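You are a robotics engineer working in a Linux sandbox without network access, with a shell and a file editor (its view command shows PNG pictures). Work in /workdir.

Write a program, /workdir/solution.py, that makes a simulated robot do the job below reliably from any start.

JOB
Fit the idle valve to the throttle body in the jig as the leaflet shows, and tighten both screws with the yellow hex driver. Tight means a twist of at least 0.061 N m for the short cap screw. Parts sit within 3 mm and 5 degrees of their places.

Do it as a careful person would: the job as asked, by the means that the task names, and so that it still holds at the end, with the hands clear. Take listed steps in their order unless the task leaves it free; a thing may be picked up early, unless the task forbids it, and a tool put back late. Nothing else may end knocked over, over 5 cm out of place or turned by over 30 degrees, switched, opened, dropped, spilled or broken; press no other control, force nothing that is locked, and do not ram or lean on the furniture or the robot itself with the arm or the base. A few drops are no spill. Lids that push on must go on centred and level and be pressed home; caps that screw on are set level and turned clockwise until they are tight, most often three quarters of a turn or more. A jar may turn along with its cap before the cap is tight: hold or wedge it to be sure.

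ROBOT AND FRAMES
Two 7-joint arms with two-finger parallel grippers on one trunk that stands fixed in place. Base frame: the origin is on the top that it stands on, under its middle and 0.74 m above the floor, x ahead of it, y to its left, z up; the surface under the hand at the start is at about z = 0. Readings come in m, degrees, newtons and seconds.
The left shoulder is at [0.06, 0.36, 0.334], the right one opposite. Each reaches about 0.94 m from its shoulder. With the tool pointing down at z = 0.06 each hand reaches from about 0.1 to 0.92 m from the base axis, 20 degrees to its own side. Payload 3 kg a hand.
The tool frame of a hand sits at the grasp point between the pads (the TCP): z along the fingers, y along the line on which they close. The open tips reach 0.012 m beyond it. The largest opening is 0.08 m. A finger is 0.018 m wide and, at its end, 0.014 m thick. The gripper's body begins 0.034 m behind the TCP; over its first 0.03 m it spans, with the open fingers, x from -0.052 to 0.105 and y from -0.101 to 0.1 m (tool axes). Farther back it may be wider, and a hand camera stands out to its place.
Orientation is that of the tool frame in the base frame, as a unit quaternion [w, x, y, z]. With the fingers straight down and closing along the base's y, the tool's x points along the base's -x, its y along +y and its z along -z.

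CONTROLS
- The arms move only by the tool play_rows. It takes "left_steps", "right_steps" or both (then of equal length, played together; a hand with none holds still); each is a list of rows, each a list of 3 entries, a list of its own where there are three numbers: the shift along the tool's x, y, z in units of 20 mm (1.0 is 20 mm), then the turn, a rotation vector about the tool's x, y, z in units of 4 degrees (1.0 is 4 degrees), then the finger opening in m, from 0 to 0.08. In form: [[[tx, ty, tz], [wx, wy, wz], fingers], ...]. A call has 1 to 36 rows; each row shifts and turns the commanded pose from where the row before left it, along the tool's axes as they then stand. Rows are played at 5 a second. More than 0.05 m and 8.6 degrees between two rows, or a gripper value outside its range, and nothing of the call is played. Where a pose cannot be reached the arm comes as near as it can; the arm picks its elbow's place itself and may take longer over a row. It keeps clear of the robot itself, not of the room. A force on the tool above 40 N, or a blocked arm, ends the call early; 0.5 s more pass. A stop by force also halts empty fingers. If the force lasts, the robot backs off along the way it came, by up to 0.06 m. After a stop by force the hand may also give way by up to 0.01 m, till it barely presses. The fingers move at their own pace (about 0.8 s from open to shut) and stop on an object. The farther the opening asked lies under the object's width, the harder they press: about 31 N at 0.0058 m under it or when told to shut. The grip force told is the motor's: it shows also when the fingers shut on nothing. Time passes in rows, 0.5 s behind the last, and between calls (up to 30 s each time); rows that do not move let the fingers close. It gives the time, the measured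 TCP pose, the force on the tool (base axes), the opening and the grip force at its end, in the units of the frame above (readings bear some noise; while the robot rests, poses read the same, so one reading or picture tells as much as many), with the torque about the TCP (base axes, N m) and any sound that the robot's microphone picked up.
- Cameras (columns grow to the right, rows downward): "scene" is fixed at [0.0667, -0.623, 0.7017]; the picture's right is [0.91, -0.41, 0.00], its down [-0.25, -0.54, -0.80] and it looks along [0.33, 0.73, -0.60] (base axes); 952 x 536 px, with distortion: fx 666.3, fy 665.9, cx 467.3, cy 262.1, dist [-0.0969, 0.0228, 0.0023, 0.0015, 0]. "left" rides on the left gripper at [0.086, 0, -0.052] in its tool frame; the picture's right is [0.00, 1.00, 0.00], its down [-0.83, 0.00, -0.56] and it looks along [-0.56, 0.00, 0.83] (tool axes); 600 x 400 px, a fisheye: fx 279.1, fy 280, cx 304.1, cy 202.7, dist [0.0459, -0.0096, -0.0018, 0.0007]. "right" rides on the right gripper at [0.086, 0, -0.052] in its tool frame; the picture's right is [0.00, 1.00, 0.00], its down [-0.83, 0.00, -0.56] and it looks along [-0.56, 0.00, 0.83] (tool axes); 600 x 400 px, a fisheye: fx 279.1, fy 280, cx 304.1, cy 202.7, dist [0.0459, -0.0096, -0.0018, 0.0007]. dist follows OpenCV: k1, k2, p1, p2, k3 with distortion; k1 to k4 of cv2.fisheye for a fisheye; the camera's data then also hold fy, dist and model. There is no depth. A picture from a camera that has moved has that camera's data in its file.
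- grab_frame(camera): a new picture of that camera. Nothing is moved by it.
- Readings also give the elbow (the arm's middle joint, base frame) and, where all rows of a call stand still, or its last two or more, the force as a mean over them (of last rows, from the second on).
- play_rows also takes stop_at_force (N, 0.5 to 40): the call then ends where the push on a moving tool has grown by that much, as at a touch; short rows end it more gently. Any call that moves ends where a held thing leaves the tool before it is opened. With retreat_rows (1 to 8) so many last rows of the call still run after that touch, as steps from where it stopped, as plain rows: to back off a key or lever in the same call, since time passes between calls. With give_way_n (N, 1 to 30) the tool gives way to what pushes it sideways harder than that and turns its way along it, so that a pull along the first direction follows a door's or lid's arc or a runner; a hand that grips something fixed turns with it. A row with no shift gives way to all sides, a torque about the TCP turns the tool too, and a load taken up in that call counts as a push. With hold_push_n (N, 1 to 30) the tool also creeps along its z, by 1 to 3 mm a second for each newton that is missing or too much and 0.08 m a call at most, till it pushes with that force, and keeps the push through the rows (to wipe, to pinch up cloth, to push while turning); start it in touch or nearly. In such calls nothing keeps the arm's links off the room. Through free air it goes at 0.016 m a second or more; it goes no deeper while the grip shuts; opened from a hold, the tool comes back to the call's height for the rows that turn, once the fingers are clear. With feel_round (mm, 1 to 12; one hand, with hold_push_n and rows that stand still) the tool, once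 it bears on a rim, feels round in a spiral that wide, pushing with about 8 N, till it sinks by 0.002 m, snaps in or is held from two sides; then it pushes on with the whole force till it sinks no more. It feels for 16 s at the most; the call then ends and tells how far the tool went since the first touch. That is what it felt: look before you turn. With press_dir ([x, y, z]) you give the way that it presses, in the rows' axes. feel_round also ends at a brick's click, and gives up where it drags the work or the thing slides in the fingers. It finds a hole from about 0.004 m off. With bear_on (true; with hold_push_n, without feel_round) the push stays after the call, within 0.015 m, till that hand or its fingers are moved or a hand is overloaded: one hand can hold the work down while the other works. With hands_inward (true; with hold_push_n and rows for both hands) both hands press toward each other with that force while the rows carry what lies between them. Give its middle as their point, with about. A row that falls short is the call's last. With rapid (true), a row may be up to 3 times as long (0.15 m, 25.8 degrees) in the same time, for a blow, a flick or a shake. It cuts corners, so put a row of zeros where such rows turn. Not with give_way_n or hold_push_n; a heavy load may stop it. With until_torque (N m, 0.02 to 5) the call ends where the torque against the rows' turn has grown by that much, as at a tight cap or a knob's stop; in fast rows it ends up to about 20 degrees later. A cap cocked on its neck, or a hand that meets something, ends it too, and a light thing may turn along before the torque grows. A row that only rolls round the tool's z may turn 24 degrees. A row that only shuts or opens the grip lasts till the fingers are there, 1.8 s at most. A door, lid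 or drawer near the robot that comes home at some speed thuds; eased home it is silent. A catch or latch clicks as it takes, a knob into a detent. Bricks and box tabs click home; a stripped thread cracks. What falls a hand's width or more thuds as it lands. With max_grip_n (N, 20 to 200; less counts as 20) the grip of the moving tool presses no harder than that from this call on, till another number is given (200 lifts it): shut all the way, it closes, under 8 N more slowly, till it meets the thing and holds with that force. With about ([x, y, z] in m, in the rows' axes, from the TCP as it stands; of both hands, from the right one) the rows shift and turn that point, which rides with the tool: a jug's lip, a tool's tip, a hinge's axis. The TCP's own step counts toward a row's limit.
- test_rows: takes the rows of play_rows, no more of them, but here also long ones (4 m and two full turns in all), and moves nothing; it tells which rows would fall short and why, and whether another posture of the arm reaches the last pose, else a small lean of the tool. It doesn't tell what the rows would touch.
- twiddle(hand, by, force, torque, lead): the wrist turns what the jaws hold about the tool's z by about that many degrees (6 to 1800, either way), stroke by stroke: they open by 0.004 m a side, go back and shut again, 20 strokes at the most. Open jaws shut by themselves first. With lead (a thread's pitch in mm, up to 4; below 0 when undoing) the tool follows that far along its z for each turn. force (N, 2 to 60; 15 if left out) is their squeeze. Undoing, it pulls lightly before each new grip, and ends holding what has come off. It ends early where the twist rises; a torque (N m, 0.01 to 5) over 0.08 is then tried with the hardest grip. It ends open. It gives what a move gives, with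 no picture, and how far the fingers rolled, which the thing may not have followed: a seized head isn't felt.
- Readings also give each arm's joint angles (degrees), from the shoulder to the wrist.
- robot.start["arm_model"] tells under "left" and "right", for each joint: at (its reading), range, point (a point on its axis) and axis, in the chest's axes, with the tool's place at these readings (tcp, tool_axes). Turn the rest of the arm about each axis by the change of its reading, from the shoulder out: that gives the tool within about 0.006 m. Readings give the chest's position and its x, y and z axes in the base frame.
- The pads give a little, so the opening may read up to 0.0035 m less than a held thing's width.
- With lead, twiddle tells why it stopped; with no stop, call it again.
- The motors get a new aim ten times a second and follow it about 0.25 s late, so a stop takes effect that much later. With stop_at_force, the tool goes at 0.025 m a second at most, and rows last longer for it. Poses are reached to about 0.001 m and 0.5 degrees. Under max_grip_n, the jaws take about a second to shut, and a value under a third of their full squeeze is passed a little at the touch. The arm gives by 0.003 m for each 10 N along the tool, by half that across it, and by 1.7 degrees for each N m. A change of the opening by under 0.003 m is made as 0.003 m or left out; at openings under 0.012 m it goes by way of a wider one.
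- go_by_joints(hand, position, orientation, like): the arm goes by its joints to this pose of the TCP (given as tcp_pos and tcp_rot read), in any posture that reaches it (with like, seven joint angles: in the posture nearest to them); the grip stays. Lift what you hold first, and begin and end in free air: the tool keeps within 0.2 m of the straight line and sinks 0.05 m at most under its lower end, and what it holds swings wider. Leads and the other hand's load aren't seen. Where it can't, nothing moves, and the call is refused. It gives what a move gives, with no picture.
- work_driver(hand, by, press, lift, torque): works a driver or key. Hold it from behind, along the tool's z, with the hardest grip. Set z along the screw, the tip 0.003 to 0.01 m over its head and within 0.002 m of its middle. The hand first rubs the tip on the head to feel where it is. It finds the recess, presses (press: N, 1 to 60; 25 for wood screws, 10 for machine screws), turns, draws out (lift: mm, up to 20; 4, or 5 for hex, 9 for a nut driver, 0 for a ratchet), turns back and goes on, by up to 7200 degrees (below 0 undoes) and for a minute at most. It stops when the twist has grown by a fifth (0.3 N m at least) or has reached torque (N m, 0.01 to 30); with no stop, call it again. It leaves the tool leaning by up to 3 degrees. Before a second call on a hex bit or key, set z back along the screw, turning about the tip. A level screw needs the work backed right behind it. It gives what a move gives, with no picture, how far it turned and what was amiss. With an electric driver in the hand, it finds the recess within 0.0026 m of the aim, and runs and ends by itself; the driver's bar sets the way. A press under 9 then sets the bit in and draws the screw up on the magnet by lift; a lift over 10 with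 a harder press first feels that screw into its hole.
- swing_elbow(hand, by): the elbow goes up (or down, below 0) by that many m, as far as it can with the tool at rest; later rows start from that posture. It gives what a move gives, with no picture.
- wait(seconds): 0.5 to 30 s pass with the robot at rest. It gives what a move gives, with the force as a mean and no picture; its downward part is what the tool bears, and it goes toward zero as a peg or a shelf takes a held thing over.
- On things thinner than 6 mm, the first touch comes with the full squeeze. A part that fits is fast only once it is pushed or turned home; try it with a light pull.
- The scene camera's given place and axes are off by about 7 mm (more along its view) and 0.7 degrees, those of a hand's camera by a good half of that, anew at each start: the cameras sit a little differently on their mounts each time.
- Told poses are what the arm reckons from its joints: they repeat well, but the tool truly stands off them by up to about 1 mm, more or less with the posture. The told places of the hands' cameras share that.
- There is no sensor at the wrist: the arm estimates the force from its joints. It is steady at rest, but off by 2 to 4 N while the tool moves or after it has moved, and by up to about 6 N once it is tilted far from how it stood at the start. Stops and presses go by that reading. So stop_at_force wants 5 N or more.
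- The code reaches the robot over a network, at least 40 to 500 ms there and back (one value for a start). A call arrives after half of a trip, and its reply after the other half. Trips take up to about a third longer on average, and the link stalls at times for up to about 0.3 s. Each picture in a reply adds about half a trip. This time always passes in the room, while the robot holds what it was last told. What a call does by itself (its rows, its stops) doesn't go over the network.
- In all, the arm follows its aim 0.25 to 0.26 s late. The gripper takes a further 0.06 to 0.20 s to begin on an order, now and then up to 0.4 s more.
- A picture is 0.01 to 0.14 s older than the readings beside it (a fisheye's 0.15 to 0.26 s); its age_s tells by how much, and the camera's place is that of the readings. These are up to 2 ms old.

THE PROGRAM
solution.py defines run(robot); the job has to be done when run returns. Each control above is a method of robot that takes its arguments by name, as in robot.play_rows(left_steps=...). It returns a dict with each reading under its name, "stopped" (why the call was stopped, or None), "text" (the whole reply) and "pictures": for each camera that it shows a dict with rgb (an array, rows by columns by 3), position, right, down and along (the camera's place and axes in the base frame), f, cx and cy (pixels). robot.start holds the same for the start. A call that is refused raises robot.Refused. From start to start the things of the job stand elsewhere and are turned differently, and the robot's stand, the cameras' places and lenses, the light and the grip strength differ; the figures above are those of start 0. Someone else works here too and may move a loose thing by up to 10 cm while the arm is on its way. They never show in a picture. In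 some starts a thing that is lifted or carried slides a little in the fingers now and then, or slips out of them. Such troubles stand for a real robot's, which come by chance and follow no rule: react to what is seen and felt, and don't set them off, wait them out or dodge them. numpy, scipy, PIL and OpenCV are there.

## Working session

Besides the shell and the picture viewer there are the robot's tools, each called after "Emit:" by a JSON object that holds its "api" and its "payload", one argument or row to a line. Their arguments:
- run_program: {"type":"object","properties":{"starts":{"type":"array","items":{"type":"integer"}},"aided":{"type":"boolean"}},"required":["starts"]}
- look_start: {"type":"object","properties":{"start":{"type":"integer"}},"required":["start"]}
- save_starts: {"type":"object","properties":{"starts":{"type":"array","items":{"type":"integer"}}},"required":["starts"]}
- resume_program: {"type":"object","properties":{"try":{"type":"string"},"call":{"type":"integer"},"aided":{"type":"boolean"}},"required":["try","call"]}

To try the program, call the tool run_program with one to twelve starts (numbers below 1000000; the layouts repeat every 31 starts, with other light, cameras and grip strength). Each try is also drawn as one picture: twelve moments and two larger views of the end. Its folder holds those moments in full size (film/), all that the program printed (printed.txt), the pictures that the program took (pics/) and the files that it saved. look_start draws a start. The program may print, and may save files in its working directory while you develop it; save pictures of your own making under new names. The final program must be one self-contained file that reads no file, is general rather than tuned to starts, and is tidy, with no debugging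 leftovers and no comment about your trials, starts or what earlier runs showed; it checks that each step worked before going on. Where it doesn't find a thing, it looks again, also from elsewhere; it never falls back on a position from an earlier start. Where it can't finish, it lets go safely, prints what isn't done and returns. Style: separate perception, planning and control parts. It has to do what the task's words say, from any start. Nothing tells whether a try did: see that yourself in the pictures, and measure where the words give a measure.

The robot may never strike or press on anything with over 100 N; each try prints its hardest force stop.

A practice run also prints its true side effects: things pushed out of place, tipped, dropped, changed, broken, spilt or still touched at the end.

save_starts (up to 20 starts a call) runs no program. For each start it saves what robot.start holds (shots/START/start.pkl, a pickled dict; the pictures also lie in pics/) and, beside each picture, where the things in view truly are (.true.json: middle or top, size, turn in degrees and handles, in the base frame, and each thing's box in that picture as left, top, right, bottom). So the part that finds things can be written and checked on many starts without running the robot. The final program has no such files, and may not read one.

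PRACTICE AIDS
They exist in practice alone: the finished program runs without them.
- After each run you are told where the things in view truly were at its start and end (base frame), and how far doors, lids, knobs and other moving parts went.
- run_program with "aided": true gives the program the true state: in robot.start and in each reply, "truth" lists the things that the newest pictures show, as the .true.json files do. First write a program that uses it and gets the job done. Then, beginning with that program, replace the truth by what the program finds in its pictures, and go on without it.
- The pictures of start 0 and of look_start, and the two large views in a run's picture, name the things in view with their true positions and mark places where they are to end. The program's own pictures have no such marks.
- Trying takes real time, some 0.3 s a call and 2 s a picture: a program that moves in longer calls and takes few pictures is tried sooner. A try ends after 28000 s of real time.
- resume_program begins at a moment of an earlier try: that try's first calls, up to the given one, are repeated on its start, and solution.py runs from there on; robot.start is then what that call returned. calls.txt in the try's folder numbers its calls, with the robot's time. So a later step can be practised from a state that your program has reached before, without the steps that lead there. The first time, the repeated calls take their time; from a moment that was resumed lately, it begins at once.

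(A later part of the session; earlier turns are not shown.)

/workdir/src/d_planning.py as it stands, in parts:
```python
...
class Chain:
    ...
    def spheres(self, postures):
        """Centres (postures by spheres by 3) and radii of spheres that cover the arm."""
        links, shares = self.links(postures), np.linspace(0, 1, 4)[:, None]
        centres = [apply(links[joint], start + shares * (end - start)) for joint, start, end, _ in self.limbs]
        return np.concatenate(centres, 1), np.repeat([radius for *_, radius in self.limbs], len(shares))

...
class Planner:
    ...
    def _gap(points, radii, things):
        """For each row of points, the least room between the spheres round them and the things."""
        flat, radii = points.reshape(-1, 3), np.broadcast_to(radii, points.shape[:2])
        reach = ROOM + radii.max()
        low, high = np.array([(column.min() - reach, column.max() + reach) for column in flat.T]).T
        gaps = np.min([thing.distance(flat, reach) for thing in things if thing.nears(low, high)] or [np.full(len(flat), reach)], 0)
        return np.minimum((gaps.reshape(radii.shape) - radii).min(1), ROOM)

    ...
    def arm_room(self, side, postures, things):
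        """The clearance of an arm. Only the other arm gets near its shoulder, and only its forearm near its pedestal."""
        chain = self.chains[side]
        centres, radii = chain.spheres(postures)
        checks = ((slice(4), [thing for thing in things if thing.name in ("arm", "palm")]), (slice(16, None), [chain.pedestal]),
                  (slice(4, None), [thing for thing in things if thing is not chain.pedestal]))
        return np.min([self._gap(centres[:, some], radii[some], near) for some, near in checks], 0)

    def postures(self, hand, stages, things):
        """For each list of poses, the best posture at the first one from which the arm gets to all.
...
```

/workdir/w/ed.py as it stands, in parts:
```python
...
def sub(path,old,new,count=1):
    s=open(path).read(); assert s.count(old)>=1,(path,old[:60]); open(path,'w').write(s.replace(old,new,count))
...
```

```bash
cd /workdir && sed -n 330,680p src/f_job.py
```

```text
        arm, (above, end) = self.crew.arms[plan.pick.side], plan.pick.poses
        arm.grip(plan.opening)
        self.crew.go_alone(plan.pick)
        try:
            arm.feel(backed(end, plan.way, KNEE), force=10, pace=5 * MM)
            end = shift(0.7 * self.scout.last_look(arm, part)) @ end
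            self._grasp(arm, part, plan, end)
        except Setback:
            self.planner.chains[arm.side].distrust(plan.pick.posture)
            arm.load = None
            arm.grip(plan.opening)
            raise
        finally:
            knee = backed(end, plan.way, KNEE)
            if arm.aim[2, 3] < knee[2, 3] - 3 * MM:
                arm.move(knee, pace=8 * MM)
            arm.rise_to(above[2, 3])
        if arm.gap < plan.widths[0] - MM:
            raise Setback("it has shifted in the fingers")
        return arm

    def _grasp(self, arm, part, plan, end):
        arm.move(backed(end, plan.way, KNEE - 5 * MM))
        if arm.feel(backed(end, plan.way, 0.012), force=8, pace=4 * MM) > 5 * MM or arm.feel(end, force=8, pace=2 * MM) > 1.8 * MM:
            raise Setback("the fingers met something on their way down")
        arm.grip(0)
        if arm.gap < 2 * MM:
            self.scout.mirages.append(part)
        if not plan.widths[0] < arm.gap < plan.widths[1]:
            raise Setback(f"the fingers closed to {arm.gap / MM:.1f} mm")
        self.picked, arm.load = end, part.at(plan.grip)
        self.scene.forget(part)
        arm.move(backed(end, plan.way, 0.015), pace=5 * MM)

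    def choose_seat(self, arm, seats):
        placing = self.planner.placing(arm.hand, arm.load.pose, arm.gap + MM, seats, self._obstacles(arm, None))
        if not placing:
            raise Setback("the hand does not get to the seat")
        return placing

    def place(self, arm, seat, way):
        self.crew.go_alone(way)
        try:
            if seat.guided:
                self.scout.post_watcher(arm, seat.axis(seat.mouth + HOVER), way.poses)
                self._insert(arm, seat)
            elif arm.feel(raised(way.poses[1], 0.015), pace=5 * MM) < 2 * MM:
                arm.feel(way.poses[1])
            if not seat.guided:
                self.scene.loose.insert(0, arm.load.at(way.poses[1] @ arm.load.pose))
            on_edge = arm.load.name == "plate" and arm.gap < 8 * MM
            arm.load = None
            arm.grip(min(max(arm.gap + MM + RELEASE, 0.014), WIDE_OPEN))
            if on_edge:
                arm.feel(arm.aim @ shift(0.014 * Y), pace=2 * MM)      # to tip it over
            arm.move(raised(arm.aim, 0.015), pace=4 * MM)
        finally:
            arm.rise_to(way.poses[0][2, 3])

    def _insert(self, arm, seat):
        """Line the held part up by sight and lower it by touch; where it catches, lift it and try just beside."""
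        def holding_at(point):
            return arm.holding(frame(seat.pose[:3, :3], point))

        hover = seat.mouth + HOVER
        for doubt, nudges in ((1.2, ring(0, 2)), (1.0, ring(0, 1) + ring(1.1)), (1.0, ring(0, 1) + ring(2.2, 10))):
            arm.feel(holding_at(seat.axis(hover)), force=8, pace=4 * MM)
            self.scout.gauge(arm, doubt)
            release = seat.release(arm.load.pose)[2, 3]
            if self.planner.hand_room([holding_at(seat.axis(release + MM))], arm.gap, self.scene.solid)[0] < 0:
                raise Setback("it has shifted too far in the fingers")
            arm.move(holding_at(seat.axis(arm.held.pose[2, 3])), pace=2 * MM)
            caught, pressing = seat.mouth + MM, 2 * MM if release < seat.pose[2, 3] + 0.1 * MM else 0
            for nudge in nudges:
                arm.feel(holding_at(seat.axis(caught) + 2 * MM * Z + nudge), force=8, pace=3 * MM)
                arm.feel(raised(arm.aim, release - pressing - arm.held.pose[2, 3]))
                caught = arm.held.pose[2, 3]
                if caught < release + 1.8 * MM:
                    return
                arm.move(raised(arm.aim, 2 * MM))
            arm.rise_to(arm.aim[2, 3] + hover - arm.held.pose[2, 3])
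        raise Setback("it did not go in")

    def _way_back(self, arm):
        """Where a held thing can be put down: the driver in its stand, a part on the table as it was taken."""
        taken = arm.load.at(self.picked @ arm.load.pose)
        if taken.name != "driver":
            return spare_seats(taken, self.planner.chains[arm.side].shoulder, self.scene.bench,
                               self._obstacles(arm, None), self.picked)
        if taken.pose[2, 2] < 0.9:
            return [self.stand]
        return [replace(self.stand, pose=aligned(Z, self.stand.pose[:3, 3], taken.pose[:3, 0]), spins=range(1))]

    def recover(self):
        """Put down what is held, and take both hands out of the way."""
        for arm, _ in itertools.product(self.crew.arms.values(), range(3)):
            if arm.load:
                try:
                    self.crew.park(self.crew.other(arm.side).side)
                    self.place(arm, *self.choose_seat(arm, self._way_back(arm)))
                except Setback as setback:
                    print(f"Setback in putting it down: {setback}")
        self.crew.park_both()
        if any(arm.load for arm in self.crew.arms.values()):
            raise Impasse("what is held could not be put down")


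# ======================================================================================
# The job: tightening the screws
# ======================================================================================

class Tightener:
    """Turns a screw with the held driver, stroke by stroke, until it is tight.

    The tool points straight down. Its yaw counts clockwise from where the wrist is wound right back.
    """

    STROKE = 240            # degrees: four flats of the hexagon, so that the key fits again after it
    PLAY = 4                # degrees between the key and the recess
    RECESS = 3 * MM
    LAST_YAW = 312          # the wrist's end stop is a little farther on
    STOP_TORQUE, PROOF_TORQUE = 0.3, 0.25

    def __init__(self, fitter, arm, screw):
        self.fitter, self.scout, self.arm, self.screw = fitter, fitter.scout, arm, screw
        self.head = self.seat_on(screw).pose[:3, 3]     # the middle of its top
        self.bias = 0 * X       # by how much the arm's reckoning is off at this place
        self.wound = None       # the tool's axes at no yaw
        self.nudge, self.yaw = 0 * X, 0     # with which the key last went in

    @staticmethod
    def seat_on(screw):
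        top = apply(screw.pose, SCREW.bounds[1][2] * Z)
        return Seat(shift(top), top[2])

    @property
    def depth(self):
        """How far the key's tip is below the top of the head."""
        return self.head[2] - self.arm.held.pose[2, 3]

    @property
    def turned(self):
        """The yaw of the tool's aim."""
        across, along = self.arm.aim[:3, 0] @ self.wound[:, 1::-1]
        return (np.degrees(np.arctan2(across, along)) + 10) % 360 - 10

    def _over_head(self, height, yaw, nudge=0 * X):
        place = self.head + height * Z + nudge - self.bias
        return frame(self.wound, place) @ turn(Z, yaw) @ shift(-self.arm.load.pose[:3, 3])

    def _lifted(self, height):
        """The aim, raised so that the key's tip is at least that far over the head."""
        tip = (self.arm.aim @ self.arm.load.pose)[2, 3]
        return raised(self.arm.aim, max(0, self.head[2] + height - tip))

    def _offset_load(self, vector):
        self.arm.load = self.arm.load.at(inverse(self.arm.pose) @ shift(vector) @ self.arm.held.pose)

    def _gauge(self, doubt=1.2):
        self._offset_load(self.bias)
        self.scout.gauge(self.arm, doubt)
        self._offset_load(-self.bias)
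        if angle(self.arm.load.pose[:3, 2], -Z) > 3.5:
            raise Setback("the driver has swung in the fingers")

    def _line_up(self):
        """Wind the wrist back, and measure the key's tip at two opposite yaws."""
        arm, chain = self.arm, self.fitter.planner.chains[self.arm.side]
        clockwise = np.sign(chain.axes[6] @ chain.tool[:3, 2])
        slack = np.degrees(np.abs(arm.hand.posture[6] - (chain.low if clockwise > 0 else chain.high)[6]))
        self.wound = (aligned(-Z, 0 * Z, arm.aim[:3, 0]) @ turn(Z, -slack))[:3, :3]
        arm.roll(180 - slack)
        turns = [self._over_head(height, yaw) for height in (0.045, -0.01) for yaw in range(0, 360, 45)]
        self.scout.post_watcher(arm, self.head + HOVER * Z, turns)
        arm.feel(self._over_head(HOVER, 180), force=8, pace=4 * MM)
        self._gauge()
        tip = arm.load.pose[:3, 3]
        arm.roll(-180)
        self._gauge()
        self.bias = arm.pose[:3, :3] @ (arm.load.pose[:3, 3] - tip) / 2 * [1, 1, 0]
        self._offset_load(-self.bias)

    def _feel_head(self):
        """Find the head's height by a touch on its rim."""
        outward = 2.6 * MM * unit((self.head - self.fitter.scene.bench[:3, 3]) * [1, 1, 0])
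        self.arm.move(self._lifted(4 * MM), self._over_head(4 * MM, self.yaw, outward), pace=3 * MM)
        if self.arm.feel(raised(self.arm.aim, -11 * MM), force=5) < MM:
            raise Setback("the key did not meet the head")
        self.head[2] -= self.depth

    def _enter(self):
        """Dab the key on the head, a little turned or shifted each time, until it sinks into the recess."""
        for count, nudge in enumerate([self.nudge] + ring(0, 1) + ring(0.9) + ring(0, 1) + ring(1.8, 10)):
            if count in (1, 8):
                self.arm.move(self._lifted(HOVER), pace=4 * MM)
                self._gauge(doubt=1.0)
                self._feel_head()
            for turned in (0, 0, 10, -10, 20, -20, 30)[count > 0:]:
                yaw = (self.yaw + turned + 5 * (count % 2)) % 60
                above = self._over_head(3 * MM, yaw, nudge)
                self.arm.move(self._lifted(3 * MM), above, raised(above, -5.3 * MM), pace=2 * MM)
                if self.depth > 1.2 * MM:
                    self.nudge, self.yaw = 0.7 * nudge, yaw
                    return
        raise Setback("the key found no recess")

    def _proves_tight(self):
        """Turn on a little and ease off, over and over. The torque reading drifts, so it has to follow that twice running."""
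        proofs = 0
        for _ in range(min(8, int((self.LAST_YAW - self.turned) / 5))):
            self.arm.roll(9)
            loaded = self.arm.twisting
            self.arm.roll(-4)
            proofs = proofs + 1 if loaded - self.arm.twisting >= self.PROOF_TORQUE else 0
            if proofs == 2:
                return True
        return False

    def _stroke(self):
        """Turn the screw by one stroke, and wind back. Tells whether it has come tight instead."""
        arm = self.arm
        stopped = arm.roll(self.STROKE + self.PLAY, hold_push_n=5, until_torque=self.STOP_TORQUE)
        if self.depth > self.RECESS + 2.5 * MM:
            raise Setback("the key went down beside the head")
        self.head[2] -= self.depth - self.RECESS * (self.depth > 0.6 * self.RECESS)
        if stopped and self._proves_tight():
            return True
        self.yaw = (self.turned - self.PLAY) % 60
        arm.move(self._lifted(4 * MM) @ turn(Z, -3), pace=3 * MM)
        arm.roll(self.yaw - self.turned)
        return False

    def tighten(self):
        _, way = self.fitter.choose_seat(self.arm, [self.seat_on(self.screw)])
        self.fitter.crew.go_alone(way)
        try:
            self._line_up()
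            self._feel_head()
            for _ in range(24):
                self._enter()
                if self._stroke():
                    break
            else:
                raise Setback("the screw turns without coming tight")
            if self.head[2] > PLATE_TOP + 7 * MM:
                raise Setback("the screw has stuck with its head above the plate")
        finally:
            self.screw.pose = raised(self.screw.pose, self.head[2] - self.seat_on(self.screw).mouth)
            self.arm.rise_to(way.poses[0][2, 3])


# ======================================================================================
# The job: its steps
# ======================================================================================

class Job:
    STEPS = ["finding the jig", "fitting the slide", "fitting the motor", "fitting the plate", "putting in the screws",
             "tightening the screws", "putting the driver back"]

    def __init__(self, robot):
        self.scene = Scene()
        self.crew = Crew(Link(robot), self.scene)
        self.scout = Scout(self.crew)
        self.fitter = Fitter(self.crew, self.scout)

    def _seat(self, height, mouth, **more):
        return Seat(raised(self.scene.bench, height * MM), mouth * MM, **more)

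    def find_jig(self):
        for _ in range(4):
            try:
                self.crew.park_both()
                self.scout.find_fixtures()
                self.fitter.stand = Seat(self.scene.bench @ STAND, STAND_TOP, spins=range(0, 360, 60))
                return
            except Setback as setback:
                print(f"Setback with the jig: {setback}")
        raise Impasse("the jig was not found")

    def fit_slide(self):
        slide = self.fitter.install(SLIDE, [self._seat(70, BOSS_TOP, brim=BOSS_TOP * MM)])
        self.scene.fitted.append(slide)

    def fit_motor(self):
        self.scene.fitted.append(self.fitter.install(MOTOR, [self._seat(BOSS_TOP - 14.2, BOSS_TOP)]))

    def fit_plate(self):
        seat = self._seat(POST_TOP, BOSS_TOP + 45.6, spins=range(90, 360, 180))
        self.scene.fitted.append(self.fitter.install(PLATE, [seat]))

    def put_in_screws(self):
        seats = [Seat(self.scene.bench @ shift(np.array([0, y, 97.5]) * MM), PLATE_TOP, PLATE_TOP, entry=self.scene.fitted[-1])
                 for y in (-POST_Y, POST_Y)]
        while seats:
            screw = self.fitter.install(SCREW, seats)
            self.scene.fitted.append(screw)
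            seats = [seat for seat in seats if not seat.holds(screw)]

    def _stow_driver(self):
        """The driver as it is seen in its stand. If it is elsewhere, it is put there."""
        driver = self.fitter.install(DRIVER, [self.fitter.stand], tried=self.fitter.stand)
        self.scene.others.append(driver)
        return driver

    def _take_driver(self, screw):
        driver = self._stow_driver()
        plan = self.fitter.plan(driver, [WORKING_GRIP], [Tightener.seat_on(screw)])
        if not plan:
            raise Setback("no hand gets at the driver")
        return self.fitter.pick(driver, plan)

    def tighten_screws(self):
        screws = [part for part in self.scene.fitted if part.name == "screw"]
        for _ in range(ATTEMPTS):
            try:
                arm = next((arm for arm in self.crew.arms.values() if arm.load), None) or self._take_driver(screws[0])
                while screws:
                    Tightener(self.fitter, arm, screws[0]).tighten()
                    screws.pop(0)
                return
            except Setback as setback:
                print(f"Setback with the driver: {setback}")
                self.fitter.recover()
        raise Impasse("a screw could not be tightened")

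    def put_driver_back(self):
        self.fitter.recover()
        self._stow_driver()

    def run(self):
        actions = [self.find_jig, self.fit_slide, self.fit_motor, self.fit_plate, self.put_in_screws,
                   self.tighten_screws, self.put_driver_back]
        for count, action in enumerate(actions):
            try:
                action()
            except Impasse as impasse:
                print(f"Giving up: {impasse}. Not done: {', '.join(self.STEPS[count:])}.")
                break
            print(f"Done: {self.STEPS[count]}.")
        self.crew.park_both()


def run(robot):
    Job(robot).run()
```

```bash
cd /workdir && cat w/t48.py; echo ------; cat w/t49.py; echo -----; cat w/t46.py; echo ----; cat w/lg.sh; cat build.sh
```

```text
from mc import *
for n in map(int,sys.argv[1:]):
    rng=np.random.default_rng(n); crew,scene,fit=setup(n,rng); P=crew.planner; drv=scene.others[1]
    scene.loose=[]; seats_for('screw',scene); B=scene.bench
    for side in SIDES:
        arm=crew.arms[side]; things=fit._obstacles(arm,drv); grip,_=best_grip(drv.pose,WORKING_GRIP,0,.05); line=f'{n} {side[0]}'
        ends=np.array(stances(drv,WORKING_GRIP)[0])@inverse(grip)
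        for lift in (.11,.07):
            c=P.descent(arm.hand,ends,lift,things+[drv],.039); line+=f' pick{lift} '+(f'{c.cost:.1f} {np.degrees(c.posture[:4]).round().astype(int)}' if c else '-')
        for y in (-1,1):
            r=P.placing(arm.hand,grip,.027,[Tightener.seat_on(SCREW.at(B@shift([0,y*.0241,.0975])))],things); line+=' | screw '+(f'{r[1].cost:.1f} {np.degrees(r[1].posture[:4]).round().astype(int)}' if r else '-')
        r=P.placing(arm.hand,grip,.027,[Seat(B@STAND,STAND_TOP,spins=range(0,360,60))],things); line+=' | stand '+(f'{r[1].cost:.1f}' if r else '-')
        print(line,flush=True)
------
from mc import *
rng=np.random.default_rng(0); crew,scene,fit=setup(6,rng); P=crew.planner; ch=P.chains['right']
for z in (.235,.26,.29):
    g=aligned(-Z,(.31,-.249,z),heading(120)); seeds=rng.uniform(ch.low,ch.high,(300,7)); q,good=ch.solve(np.tile(g,(len(seeds),1,1)),seeds,rounds=70)
    q=q[good&(q[:,5]>.3)&(q[:,1]<0)]; q=q[np.argsort(q[:,2])]
    c,r=ch.spheres(q); d=ch.pedestal.distance(c[:,16:].reshape(-1,3),.2).reshape(len(q),-1)-r[16:]
    for k in np.linspace(0,len(q)-1,7).astype(int): j=d[k].argmin(); print(z,np.degrees(q[k,:6]).round().astype(int),round(d[k,j]*1000),'sphere',16+j,((c[k,16+j]-ch.shoulder)*1000).round(),r[16+j])
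-----
from mc import *
import builtins; pr=builtins.print; builtins.print=lambda *a:None
for n in map(int,sys.argv[1:]):
    rng=np.random.default_rng(n); crew,scene,fit=setup(n,rng); P=crew.planner; st=layout(n)[0]; line=f'{n}'; t0=time.time()
    # start -> rest
    for side in ('right','left'):
        o='left' if side=='right' else 'right'; oq=np.radians(st[o+'_joint angles']) if side=='right' else Chain.REST
        r=P.route(Hand(side,np.radians(st[side+'_joint angles']),.08),Chain.REST,[TABLE,UNSEEN]+crew.trunk+P.bulk(Hand(o,oq,.08))); line+=' r%s'%(r and len(r))
    parts=list(scene.loose); drv=scene.others[1]
    for p in parts:
        scene.loose=list(parts); seats=seats_for(p.name,scene); scene.loose=[p]+scene.loose
        plan=fit.plan(p,NECKS[p.name],seats); how=''
        if not plan:
            try: plan=fit._plan_to_free(p); how='*'
            except Setback: how='NONE'
        r=plan and P.route(Hand(plan.pick.side,Chain.REST,plan.opening),plan.pick.posture,crew.obstacles(plan.pick.side))
        line+=f' | {p.name[:2]}{how} '+(f'{plan.pick.side[0]}{plan.cost:.1f} r{r and len(r)}' if plan else '')
    scene.loose=[]; seats_for('screw',scene); B=scene.bench
    for y in (-1,1):
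        plan=fit.plan(drv,[WORKING_GRIP],[Tightener.seat_on(SCREW.at(B@shift([0,y*.0241,.0975])))])
        r=plan and P.route(Hand(plan.pick.side,Chain.REST,plan.opening),plan.pick.posture,crew.obstacles(plan.pick.side))
        line+=' | drv '+(f'{plan.pick.side[0]}{plan.cost:.1f} r{r and len(r)}' if plan else 'NONE')
    pr(line,'%.0fs'%(time.time()-t0),flush=True)
----
#!/bin/bash
grep -v "examine\|  move\|  feel\|  grip\|travel\|hole \|  roll\|entered\|footprint\|agreement\|  raised" /workdir/runs/$1/log.txt | cut -c1-${2:-190}
#!/bin/bash
# usage: build.sh [dev]
cd /workdir
python3 - "$@" <<'PY'
import sys
parts=[open(f'src/{n}.py').read().strip('\n') for n in ('a_geometry','b_models','c_perception','d_planning','e_control','f_job')]
s='\n\n\n'.join(parts)+'\n'
for extra in sys.argv[1:]: s+=open(f'w/{extra}tail.py').read()
open('solution.py','w').write(s); compile(s,'solution.py','exec'); print(len(s.splitlines()),'lines')
PY
```

```bash
cd /workdir/w && cat mc.py | head -40; time python3 t49.py; time python3 t48.py 6
```

```text
# Monte Carlo of dropped parts: python3 mc.py seed count names
from tr import *
class FakeLink:
    def __init__(s,st): s.readings=dict(st)
def setup(n,rng):
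    st,B,F,leaf,parts,drv=world(n,rng); link=FakeLink(st); scene=Scene(); crew=Crew(link,scene)
    for side in SIDES:
        r=crew.rests[side]; link.readings[side+'_joint angles']=np.degrees(r.posture); link.readings[side+'_tcp_pos']=r.poses[0][:3,3]
        link.readings[side+'_tcp_rot']=np.roll(Rotation.from_matrix(r.poses[0][:3,:3]).as_quat(),1)
    scene.fixtures=F; scene.others=[leaf,drv]; scene.unknown=[]; scene.loose=parts
    scout=Scout(crew); return crew,scene,Fitter(crew,scout)
def seats_for(name,scene):
    B=scene.bench; order=['slide','motor','plate','screw','driver']; k=order.index(name)
    scene.fitted=[SLIDE.at(raised(B,.07)),MOTOR.at(raised(B,.0873)),PLATE.at(raised(B,.1054)@turn(Z,90))][:k]
    scene.loose=[p for p in scene.loose if order.index(p.name)>k]
    if name=='driver': scene.others=scene.others[:1]
    return {'slide':[Seat(raised(B,.07),.1015,.1015)],'motor':[Seat(raised(B,.0873),.1015)],'plate':[Seat(raised(B,.1054),.147,spins=range(90,360,180))],
      'screw':[Seat(B@shift([0,y*.0241,.0975]),PLATE_TOP,PLATE_TOP) for y in (-1,1)],'driver':[Seat(B@STAND,STAND_TOP,spins=range(0,360,60))]}[name]
def drop(model,scene,crew,rng,rolling):
    solid=scene.solid+crew.trunk
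    def free(p): return min(t.distance(p.shell(2*MM),.01).min() for t in solid)>-.0002 and p.middle[0]>.03
    def put(xy,lean,yaw):
        p=laid(model,np.r_[xy,floor_under(np.r_[xy,0][None],scene.fixtures)],lean,yaw)
        return p if free(p) or lean%180==0 and model is not PLATE else dropped(p,scene.fixtures)
    while True:
        xy=scene.bench[:2,3]+rng.normal(0,1,2)*([.1,.15] if rng.random()<.7 else [.05,.06]); yaw=rng.uniform(0,360)
        lean={'slide':90,'motor':99,'plate':0,'screw':84,'driver':90}[model.name]
        if model is SLIDE and rng.random()<.15: lean=rng.choice([0,180])
        p=put(xy,lean,yaw)
        if not free(p): continue
        if rolling and lean%180:
            w=unit(np.cross(Z,p.pose[:3,2]))[:2]
            for k in range(60):
                q=p.at(shift(np.r_[w*.0015,0])@p.pose)
                if not free(q): break
                if floor_under(q.middle[None],scene.fixtures)[0]<floor_under(p.middle[None],scene.fixtures)[0]: break
                p=q
        return p
if __name__=='__main__':
    seed,count=int(sys.argv[1]),int(sys.argv[2]); names=sys.argv[3].split(','); import builtins; pr=builtins.print
0.235 [-15 -58  46 171  42  65] -4 sphere 20 [153.  54. 108.] 0.06
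0.235 [-18 -61  49 170  45  68] -6 sphere 20 [151.  58. 108.] 0.06
0.235 [-22 -64  52 170  49  71] -8 sphere 19 [ 91. 148. 134.] 0.08
0.235 [-26 -70  56 169  53  76] -8 sphere 19 [ 92. 160. 127.] 0.08
0.235 [-32 -78  60 168  59  84] -8 sphere 20 [142.  78. 108.] 0.06
0.235 [-37 -86  63 167  63  92] -7 sphere 20 [141.  85. 108.] 0.06
0.235 [-40 -92  65 167  66  98] -4 sphere 20 [140.  90. 108.] 0.06
0.26 [ 58 -57 -37 169 -34  66] 11 sphere 23 [140.  87. 133.] 0.06
0.26 [ 46 -52 -25 170 -23  61] 11 sphere 23 [138. 105. 133.] 0.06
0.26 [  0 -53  26 170  24  61] 11 sphere 20 [169.  33. 133.] 0.06
0.26 [-19 -64  46 168  42  72] 11 sphere 20 [151.  58. 133.] 0.06
0.26 [-29 -74  53 167  51  82] 2 sphere 19 [ 91. 163. 144.] 0.08
0.26 [-35 -81  57 166  56  89] 8 sphere 19 [ 95. 176. 134.] 0.08
0.26 [-41 -92  60 165  61  99] 11 sphere 20 [139.  90. 133.] 0.06
0.29 [ 61 -61 -36 166 -33  73] 41 sphere 24 [196.  42. 163.] 0.06
0.29 [ 42 -53 -19 167 -17  65] 41 sphere 24 [181.  57. 163.] 0.06
0.29 [ 14 -52  11 168   9  64] 41 sphere 20 [185.  19. 163.] 0.06
0.29 [ -9 -59  33 166  30  71] 41 sphere 20 [160.  43. 163.] 0.06
0.29 [-23 -68  44 165  41  80] 35 sphere 19 [ 87. 147. 177.] 0.08
0.29 [-34 -80  51 163  50  90] 20 sphere 17 [ 19. 201. 162.] 0.08
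0.29 [-43 -90  55 162  56 101] 23 sphere 19 [103. 189. 148.] 0.08
6 l pick0.11 - pick0.07 - | screw 0.8 [55 22 14 96] | screw 0.7 [ 56  14  11 107] | stand -
6 r pick0.11 3.5 [  7 -40 -34 166] pick0.07 3.9 [ 10 -35 -40 168] | screw - | screw 1.7 [ 32 -45   0 165] | stand 2.6
real	0m0.669s
user	0m0.816s
sys	0m0.040s

real	0m1.171s
user	0m1.975s
sys	0m0.108s
```

```bash
cd /workdir && cat src/e_control.py
```

```text
# ======================================================================================
# Control
# ======================================================================================

class Setback(Exception):
    """A step did not go as planned. It may be tried again."""


class Refusal(Setback):
    """A move could not be made, and the arm is where it was."""


class Bump(Setback):
    """A move was stopped on its way."""


class Impasse(Exception):
    """A step cannot be done, and trying it again will not help."""


class Link:
    """The line to the robot. It keeps the newest readings."""

    def __init__(self, robot):
        self.robot, self.readings = robot, robot.start

    def call(self, control, **arguments):
        try:
            self.readings = getattr(self.robot, control)(**arguments)
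        except self.robot.Refused as refusal:
            raise Refusal(f"{control} was refused: {refusal}") from refusal
        return self.readings["stopped"] or ""

    def picture(self, camera):
        return self.robot.grab_frame(camera=camera)["pictures"][camera]


class Arm:
    """Moves one arm. Small steps vanish in the readings' noise, so it keeps the commanded pose itself."""

    ROWS_PER_CALL = 36

    def __init__(self, link, side):
        self.link, self.side = link, side
        self.aim = self.pose
        self.opening = min(self.gap, WIDE_OPEN)
        self.load = None

    def _reading(self, name):
        return np.array(self.link.readings[f"{self.side}_{name}"])

    @property
    def pose(self):
        return frame(Rotation.from_quat(np.roll(self._reading("tcp_rot"), -1)).as_matrix(), self._reading("tcp_pos"))

    @property
    def gap(self):
        return float(self._reading("finger_gap"))

    @property
    def twisting(self):
        """The torque that resists a clockwise turn about the tool's z."""
        return -self._reading("wrist_torque") @ self.pose[:3, 2]

    @property
    def hand(self):
        return Hand(self.side, np.radians(self._reading("joint angles")), self.gap, self.load)

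    @property
    def held(self):
        return self.load.at(self.pose @ self.load.pose)

    def holding(self, pose):
        """The tool's pose at which the held part is at pose."""
        return pose @ inverse(self.load.pose)

    def _judge(self, stopped):
        """Raise for the stops that were not asked for."""
        if "left the tool" in stopped:
            self.aim, self.load = self.pose, None
            raise Setback("it slipped out of the fingers")
        if stopped and "asked" not in stopped:
            self.aim = self.pose
            raise Bump(stopped)

    def _go(self, pose, posture):
        stopped = self.link.call("go_by_joints", hand=self.side, position=pose[:3, 3].tolist(),
                                 orientation=np.roll(Rotation.from_matrix(pose[:3, :3]).as_quat(), 1).tolist(),
                                 like=np.degrees(posture).tolist())
        self.aim = pose
        self._judge(stopped)

    def hop(self, pose, posture):
        """Go to a pose by a straight joint move. If something is in the way, go back."""
        start = self.pose, self.hand.posture
        try:
            self._go(pose, posture)
        except Bump as bump:
            self._go(*start)
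            raise Refusal(str(bump)) from bump

    def _row(self, goal):
        """The row that takes the aim to goal, rounded as the robot rounds it."""
        change = difference(self.aim, goal)
        move, spin = np.round(change[:3], 4), np.round(np.degrees(change[3:]), 2)
        self.aim = self.aim @ twist(np.r_[move, np.radians(spin)])
        return [(move / 0.02).tolist(), (spin / 4).tolist(), self.opening]

    def _rows(self, goal, pace):
        start = self.aim
        change = difference(start, goal)
        count = int(max(np.linalg.norm(change[:3]) / pace, np.degrees(np.linalg.norm(change[3:])) / 6)) + 1
        return [self._row(start @ twist(change * k / count)) for k in range(1, count + 1)]

    def _pause(self, rows):
        return [[[0, 0, 0], [0, 0, 0], self.opening]] * rows

    def _play(self, rows, **options):
        for first in range(0, len(rows), self.ROWS_PER_CALL):
            steps = {f"{self.side}_steps": rows[first:first + self.ROWS_PER_CALL]}
            stopped = self.link.call("play_rows", **steps, **options)
            self._judge(stopped)
            if stopped:
                return True
        return False

    def _check_arrival(self):
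        if apart(self.pose, self.aim) > 6 * MM:
            self.aim = self.pose
            raise Setback(f"the {self.side} hand fell short of its aim")

    def move(self, *poses, pace=0.015):
        """Go through the poses in straight lines, by so many metres a row, and come to rest."""
        self._play([row for pose in poses for row in self._rows(pose, pace) + self._pause(1)])
        self._check_arrival()

    def feel(self, goal, force=6, pace=MM):
        """Go slowly toward goal till something is met. Gives the distance that was left."""
        start = self.aim
        way = unit(goal[:3, 3] - start[:3, 3] - 1e-9 * Z)
        if self._play(self._rows(goal, pace) + self._pause(1), stop_at_force=force):
            self.aim = shift(way * (way @ (self.pose[:3, 3] - start[:3, 3]))) @ start
        return way @ (goal[:3, 3] - self.pose[:3, 3])

    def grip(self, opening):
        self.opening = float(opening)
        self._play(self._pause(1))

    def rise_to(self, height):
        if height > self.aim[2, 3]:
            self.move(raised(self.aim, height - self.aim[2, 3]))

    def roll(self, degrees, **options):
        """Turn the tool clockwise about its z, through the held part's lower end. Tells whether a torque ended it."""
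        count, point = int(abs(degrees) / 20) + 1, self.load.pose[:3, 3].round(4)
        step = round(degrees / count, 2)
        self.aim = self.aim @ shift(point) @ turn(Z, step * count) @ shift(-point)
        stopped = self._play([[[0, 0, 0], [0, 0, step / 4], self.opening]] * count, about=point.tolist(), **options)
        if options:
            self.aim = self.pose if stopped else raised(self.aim, self.pose[2, 3] - self.aim[2, 3])
        return stopped


class Scene:
    """What is known to be where."""

    def __init__(self):
        self.fixtures = []      # the jig and the holders
        self.others = []        # the leaflet and the driver in its stand
        self.loose = []         # parts as they were last seen lying about, the surest first
        self.fitted = []
        self.unknown = [UNSEEN]

    @property
    def bench(self):
        return self.fixtures[0].pose

    @property
    def solid(self):
        return self.fixtures + self.others + self.fitted + self.loose

    def forget(self, part):
        """Strike out what was thought to be at a part's place."""
        for things in (self.others, self.loose, self.fitted):
            things[:] = [thing for thing in things
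                         if thing.name != part.name or np.linalg.norm(thing.middle - part.middle) > 0.012]


class Crew:
    """Both arms, led round all that is known. One works while the other is parked or looks on."""

    def __init__(self, link, scene):
        self.link, self.scene, self.planner = link, scene, Planner(link.readings)
        self.arms = {side: Arm(link, side) for side in SIDES}
        self.trunk = [MAST] + [chain.pedestal for chain in self.planner.chains.values()]
        self.rests = {side: Choice(side, 0, list(chain.tools(chain.REST)), chain.REST, 0)
                      for side, chain in self.planner.chains.items()}

    def other(self, side):
        return self.arms[SIDES[side == "left"]]

    def parked(self, side):
        return apart(self.arms[side].pose, self.rests[side].poses[0]) < 0.01

    def obstacles(self, side, alone=False):
        """All that an arm has to keep clear of, now or once the other one is parked."""
        other = self.other(side).hand
        if alone:
            other = replace(other, posture=self.rests[other.side].posture)
        room = [TABLE] + [GANTRY.at(jig.pose) for jig in self.scene.fixtures[:1]]
        return room + self.trunk + self.scene.solid + self.scene.unknown + self.planner.bulk(other)

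    def nearest(self, point):
        """The arms, the one that is better placed for that point first."""
        return sorted(self.arms.values(), key=lambda arm: 0.12 * self.parked(arm.side)
                      + np.linalg.norm(point - self.planner.chains[arm.side].shoulder))

    def travel(self, choice):
        """Take an arm to the first of the chosen poses. If the robot refuses a way, another is tried."""
        arm, chain = self.arms[choice.side], self.planner.chains[choice.side]
        for attempt in range(4):
            route = self.planner.route(arm.hand, choice.posture, self.obstacles(arm.side), detour=attempt > 0)
            if route is None:
                break
            with contextlib.suppress(Refusal):
                for posture in self.planner.hops(arm.side, arm.hand.posture, route)[:-1]:
                    arm.hop(chain.tools(posture)[0], posture)
                arm.hop(choice.poses[0], choice.posture)
                return
        chain.distrust(choice.posture)
        raise Setback(f"there is no free way for the {arm.side} arm")

    def park(self, side):
        if not self.parked(side):
            self.travel(self.rests[side])

    def park_both(self):
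        for side in ("right", "left", "right"):
            with contextlib.suppress(Setback):
                self.park(side)

    def go_alone(self, choice):
        """Park the other arm, with this one out of its way if need be, and take this one to the chosen pose."""
        try:
            self.park(self.other(choice.side).side)
        except Setback:
            self.park(choice.side)
            self.park(self.other(choice.side).side)
        self.travel(choice)
```

```bash
cd /workdir/w && cat ed.py && python3 - <<'E'
exec(open('ed.py').read())
sub(D,'''        """The clearance of an arm. Only the other arm gets near its shoulder, and only its forearm near its pedestal."""
        chain = self.chains[side]
        centres, radii = chain.spheres(postures)
        checks = ((slice(4), [thing for thing in things if thing.name in ("arm", "palm")]), (slice(16, None), [chain.pedestal]),
                  (slice(4, None), [thing for thing in things if thing is not chain.pedestal]))
        return np.min([self._gap(centres[:, some], radii[some], near) for some, near in checks], 0)
''','''        """The clearance of an arm. Only the other arm gets near its shoulder, and only its forearm near its pedestal."""
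        chain = self.chains[side]
        centres, radii = chain.spheres(postures)
        checks = ((slice(4), 0, [thing for thing in things if thing.name in ("arm", "palm")]),
                  (slice(4, None), 0, [thing for thing in things if thing is not chain.pedestal]),
                  (slice(16, None), 0.025, [chain.pedestal]))
        return np.min([self._gap(centres[:, some], radii[some] - slack, near) for some, slack, near in checks], 0)
''')
E
cd /workdir && ./build.sh dev && cd w && python3 t48.py 6 24 3 9
```

```text
G,M,C,D,E,F=[f'/workdir/src/{n}.py' for n in ('a_geometry','b_models','c_perception','d_planning','e_control','f_job')]; T='/workdir/w/devtail.py'
def sub(path,old,new,count=1):
    s=open(path).read(); assert s.count(old)>=1,(path,old[:60]); open(path,'w').write(s.replace(old,new,count))
def between(path,a,b,new):
    s=open(path).read(); i=s.index(a); j=s.index(b,i) if b else len(s); open(path,'w').write(s[:i]+new+s[j:])
2445 lines
6 l pick0.11 - pick0.07 - | screw 0.8 [55 22 14 96] | screw 0.7 [ 56  14  11 107] | stand -
6 r pick0.11 2.8 [ -2 -38 -24 166] pick0.07 3.1 [ 10 -35 -40 168] | screw 2.7 [ -8 -58  32 167] | screw 1.7 [ 32 -45   0 165] | stand 1.9
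24 l pick0.11 - pick0.07 3.0 [63 63 15 39] | screw 0.7 [ 59   6   5 118] | screw 0.7 [ 61  -1   1 127] | stand -
24 r pick0.11 4.2 [ 37 -55 -48 168] pick0.07 4.5 [ 40 -51 -55 170] | screw 1.3 [ 38 -38   2 161] | screw 1.0 [ 46 -31   0 156] | stand 3.4
3 l pick0.11 - pick0.07 - | screw 0.7 [ 56  13  10 108] | screw 0.7 [ 59   6   5 118] | stand -
3 r pick0.11 3.8 [ 28 -52 -48 167] pick0.07 4.0 [ 25 -43 -49 170] | screw 1.6 [ 32 -45   1 165] | screw 1.3 [ 38 -38   2 161] | stand 2.9
9 l pick0.11 4.0 [55 58 36 50] pick0.07 3.9 [56 58 32 53] | screw 0.7 [ 66   2   2 122] | screw 0.7 [ 62  -5   4 131] | stand 3.0
9 r pick0.11 - pick0.07 - | screw 1.9 [ 46 -47   0 166] | screw 1.3 [ 51 -38   1 160] | stand -
```

```bash
cd /workdir && cat w/devtail.py | head -130
```

```text
# ---- development logging (not part of the final program) ----
import time as _time, pickle as _pickle, builtins as _b, traceback as _tb
_LOG=open('log.txt','w'); _S=dict(n=0,pic=0,link=None,job=None,views=[])
def L(*a):
    t=_S['link'].readings['t'] if _S['link'] else 0
    _LOG.write('[c%d t%.0f r%.0f] '%(_S['n'],t,_time.time()-_T0)+' '.join(str(x) for x in a)+'\n'); _LOG.flush()
_T0=_time.time()
def print(*a):
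    if not str(a[0]).startswith('Done'): _b.print(*[str(x)[:110] for x in a])
    L('PRINT',*a); _S['setbacks']=_S.get('setbacks',0)+str(a[0]).startswith(('Setback','Looking'))
    if str(a[0]).startswith('Done'): _checkpoint()
def _checkpoint():
    j=_S['job']; _S['done']=_S.get('done',0)+1
    _S.setdefault('checkpoints',[]).append(dict(n=_S['n'],done=_S['done'],mounts={k:v.tolist() for k,v in j.scout.mounts.items()},scene={k:[(t.name,t.pose.tolist()) for t in getattr(j.scene,k)] for k in ('fixtures','others','loose','fitted')}))
np.set_printoptions(precision=2,suppress=True,linewidth=220)
def _p6(T): return np.r_[T[:3,3]*1000,np.degrees(Rotation.from_matrix(T[:3,:3]).as_rotvec())].round(2)
def _rel(T):
    f=_S['job'].scene.fixtures; T=inverse(f[0].pose)@T if f else T
    return '%s ax%s x%.0f'%((T[:3,3]*1000).round(2),np.degrees(T[:3,2]).round(1),np.degrees(np.arctan2(T[1,0],T[0,0])))
def _wrap(owner,name,after):
    old=owner[name] if isinstance(owner,dict) else getattr(owner,name)
    def new(*a,**k):
        t0=_time.time(); r=old(*a,**k)
        try: after(r,_time.time()-t0,*a,**k)
        except Exception: L('LOGERR',_tb.format_exc()[-400:])
        return r
    if isinstance(owner,dict): owner[name]=new
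    else: setattr(owner,name,new)
def _call(r,dt,self,control,**k):
    _S['n']+=1; _S['link']=self
    if r and 'asked' not in r: L('STOP',control,r[:300])
    _S['late']=_time.time()-_T0>_S.get('cap',3200) or _S.get('setbacks',0)>_S.get('most',18)
_wrap(Link,'call',_call)
_oldcall=Link.call
def _capped(self,*a,**k):
    if _S.get('late'): raise SystemError('dev cap')
    return _oldcall(self,*a,**k)
Link.call=_capped
def _sinit(self,*a): Exception.__init__(self,*a); L('  raised',str(a[0])[:200])
Setback.__init__=_sinit
_oldhop=Arm.hop
def _hop(self,pose,posture):
    try: _oldhop(self,pose,posture)
    except Refusal: L('REFUSED',self.side,np.degrees(self.hand.posture).round(1).tolist(),np.degrees(posture).round(1).tolist(),'other',np.degrees(_S['job'].crew.other(self.side).hand.posture).round().tolist(),(self.pose[:3,3]*1000).round(),(pose[:3,3]*1000).round()); raise
Arm.hop=_hop
def _pic(r,dt,self,camera): _S['n']+=1; _S['pic']+=1; _S['last']=r
_wrap(Link,'picture',_pic)
def _snap(v,dt,self,arm):
    v.n=_S['n']; p=dict(_S['last']); p.pop('rgb')
    _S['views'].append(dict(p,n=v.n,side=arm.side,tool=arm.pose,gap=arm.gap,mount=self.mounts[arm.side],gains=self.gains[arm.side],other=self.crew.other(arm.side).hand.posture,ogap=self.crew.other(arm.side).gap))
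_wrap(Scout,'snap',_snap)
def _tile(v,things,ctr,rad,size=300):
    u=v.project(ctr); r=rad/np.linalg.norm(v.eye-ctr)*279; k=size/2/r
    im=cv2.warpAffine(v.image,np.array([[-1/k,0,u[0]+r],[0,-1/k,u[1]+r]]),(size,size),flags=cv2.INTER_CUBIC|cv2.WARP_INVERSE_MAP)
    im=np.ascontiguousarray(np.clip(255*(im.clip(0)/215.)**.75,0,255).astype(np.uint8))
    for j,t in enumerate(things):
        for q in (u+r-v.outline(t,[o for o in things if o is not t])[1])*k:
            if np.abs(q).max()<5000: cv2.circle(im,(int(round(q[0])),int(round(q[1]))),1,(255,0,0) if j==0 else (0,255,0),-1)
    cv2.putText(im,'%d%s'%(getattr(v,'n',0),v.side[0]),(3,14),0,.5,(255,255,0)); return im
def _save(tag,views,things,ctr,rad):
    cv2.imwrite('d%04d_%s.jpg'%(_S['n'],tag),np.hstack([_tile(v,things,ctr,rad) for v in views[:3]])[:,:,::-1],[1,88])
def _dump(tag,**k):
    def enc(x):
        if isinstance(x,View): return ('view',x.n,x.pose)
        if isinstance(x,Thing): return ('thing',x.name,x.pose)
        if isinstance(x,(list,tuple)): return [enc(y) for y in x]
        return x
    _S.setdefault('dumps',[]).append(dict({a:enc(b) for a,b in k.items()},tag=tag,n=_S['n']))
def _held(r,dt,held,tool,views,fixtures,fitted,screens,doubt):
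    L('held',held.name,'like %.2f'%r[1],'views',len(views),'at',_rel(r[0].pose),'change',_p6(inverse(held.pose)@r[0].pose),'%.1fs'%dt)
    _save('held_'+held.name,views,[r[0]]+fixtures+fitted,apply(r[0].pose,.006*Z),.04 if held.name!='screw' else .025); _dump('held',backdrop=_S['job'].scout.backdrop,held=held,found=r[0],tool=tool,views=views,things=fixtures+fitted+screens)
_wrap(globals(),'find_held',_held)
def _seated(r,dt,part,rise,views,fixtures,fitted,screens):
    L('seated',part.name,'like %.2f'%r[1],'at',_rel(r[0].pose),'%.1fs'%dt)
    _save('seat_'+part.name,views,[r[0]]+fixtures+fitted,r[0].middle,.04 if part.name!='driver' else .09); _dump('seated',part=part,found=r[0],views=views,things=fixtures+fitted+screens)
_wrap(globals(),'find_seated',_seated)
def _bore(r,dt,slide,views):
    ring=apply(slide.pose,np.column_stack([circle(5.8,corners=24),np.full(24,.0238)]))
    L('in bore',r,[round(float(sample(v.tones['brass'],v.project(ring)).mean()),2) for v in views],'hole %.2f'%hole_seen(slide,views,[])); _save('bore',views,[slide],slide.middle+.012*Z,.03)
_wrap(globals(),'slide_in_bore',_bore)
def _exam(r,dt,model,spot,views,fixtures,screens,askew=False):
    if r[1] is None: return
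    L('   examine',model.name,'askew'*askew,'%.2f'%r[0],((r[1].middle-fixtures[0].pose[:3,3])*1000).round(),'tilt %.0f'%angle(r[1].pose[:3,2],Z),len(views)); _S['ev']=views; _S['es']=screens
_wrap(globals(),'examine',_exam)
def _insp(r,dt,self,model,guess):
    if 'ev' not in _S: return
    L('inspect',model.name,r and _rel(r.pose),'%.0fs'%dt); _save('insp_'+model.name,_S['ev'],[r or guess],(r or guess).middle,.025+.5*model.bounds[1][2]*(model is not SCREW)); _dump('inspect',guess=guess,found=r,views=_S['ev'],things=_S['es'])
_wrap(Scout,'_inspect',_insp)
_wrap(Scout,'last_look',lambda r,dt,self,arm,part:L('last look',r*1000,'like %.2f'%_S.get('like',0)))
_wrap(globals(),'likeness',lambda r,dt,*a,**k:_S.update(like=float(np.max(r))))
_wrap(globals(),'agreement',lambda r,dt,*a:L('agreement %.2f'%r))
_wrap(globals(),'match_footprint',lambda r,dt,*a:L('footprint %.2f'%r[0],_p6(r[1])))
_wrap(globals(),'hole_seen',lambda r,dt,*a:L('   hole %.2f'%r))
_wrap(Scout,'find_fixtures',lambda r,dt,self:L('bench',_p6(self.scene.bench),'mounts',[_p6(m) for m in self.mounts.values()],'leaflet',_p6(self.scene.others[0].pose),'%.0fs'%dt))
_wrap(Scout,'_take_stock',lambda r,dt,self,views:(L('stock',[(t.name,(t.middle*1000).round().tolist()) for t in self.scene.loose],'%.0fs'%dt),_dump('stock',views=views,things=self.scene.solid)))
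def _plan(r,dt,self,part,*a):
    L('plan',part.name,r and (r.pick.side,'cost %.1f'%r.cost,'open %.0f'%(r.opening*1000),'grip',_p6(r.grip)[:3],'lean %.0f'%np.degrees(np.arctan2(-r.grip[0,2],-r.grip[2,2])),'tilt %.0f'%angle(r.pick.poses[1][:3,2],-Z),'pickcost %.1f'%r.pick.cost),'%.0fs'%dt)
_wrap(Fitter,'plan',_plan); _wrap(Fitter,'_plan_to_free',_plan)
_wrap(Fitter,'choose_seat',lambda r,dt,*a:L('seat',_rel(r[0].pose),'cost %.1f'%r[1].cost,'%.0fs'%dt))
_wrap(Crew,'travel',lambda r,dt,self,c:L('   travel',c.side,(c.poses[0][:3,3]*1000).round(),'cost %.1f'%c.cost,np.degrees(self.arms[c.side].hand.posture).round(),'off %.0f'%np.abs(np.degrees(self.arms[c.side].hand.posture-c.posture)).max(),'%.1fs'%dt))
def _where(a): return ('held '+_rel(a.held.pose) if a.load else 'tcp '+_rel(a.pose))+' err'+str((a.pose[:3,3]-a.aim[:3,3])*1000)+' F'+str(a._reading('contact_force'))+' gap %.1f'%(a.gap*1000)
_wrap(Arm,'feel',lambda r,dt,self,*a,**k:L('  feel left %.1f'%(r*1000),'STOPPED' if self.link.readings['stopped'] else '',_where(self)))
_wrap(Arm,'grip',lambda r,dt,self,o:L('  grip %.1f -> %.1f'%(o*1000,self.gap*1000),self._reading('grip_force')))
_wrap(Arm,'roll',lambda r,dt,self,d,**k:L('  roll %.0f'%d,r,_where(self),'tw %.2f'%self.twisting,'J7 %.0f'%self._reading('joint angles')[6]))
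_wrap(Arm,'move',lambda r,dt,self,*p,**k:L('  move',_where(self)) if self.load else None)
_wrap(Tightener,'_enter',lambda r,dt,self:L('entered yaw %.0f'%self.yaw,'nudge',self.nudge*1000,'top %.1f'%(self.head[2]*1000),'depth %.1f'%(self.depth*1000),'%.0fs'%dt))
_wrap(Tightener,'_line_up',lambda r,dt,self:L('lined up bias',self.bias*1000,'load',_p6(self.arm.load.pose)[:3],'screw',_rel(self.screw.pose)))
_wrap(Tightener,'_feel_head',lambda r,dt,self:L('felt head %.1f'%(self.head[2]*1000)))
_wrap(Tightener,'_proves_tight',lambda r,dt,self:L('proof',r,'head %.1f'%(self.head[2]*1000)))
def run(robot):
    job=_S['job']=Job(robot)
    try: _S.get('main',Job.run)(job)
    except SystemError: _b.print('DEV CAP')
    finally:
        L('END',_tb.format_exc()[-1500:]); _b.print('steps',_S.get('done'),'calls',_S['n'],'pics',_S['pic'],'t %.0f real %.0f'%(job.crew.link.readings['t'],_time.time()-_T0))
        _pickle.dump(dict(views=_S['views'],dumps=_S.get('dumps',[]),checkpoints=_S.get('checkpoints'),start={k:v for k,v in robot.start.items() if k!='pictures'}),open('dev.pkl','wb'))
```

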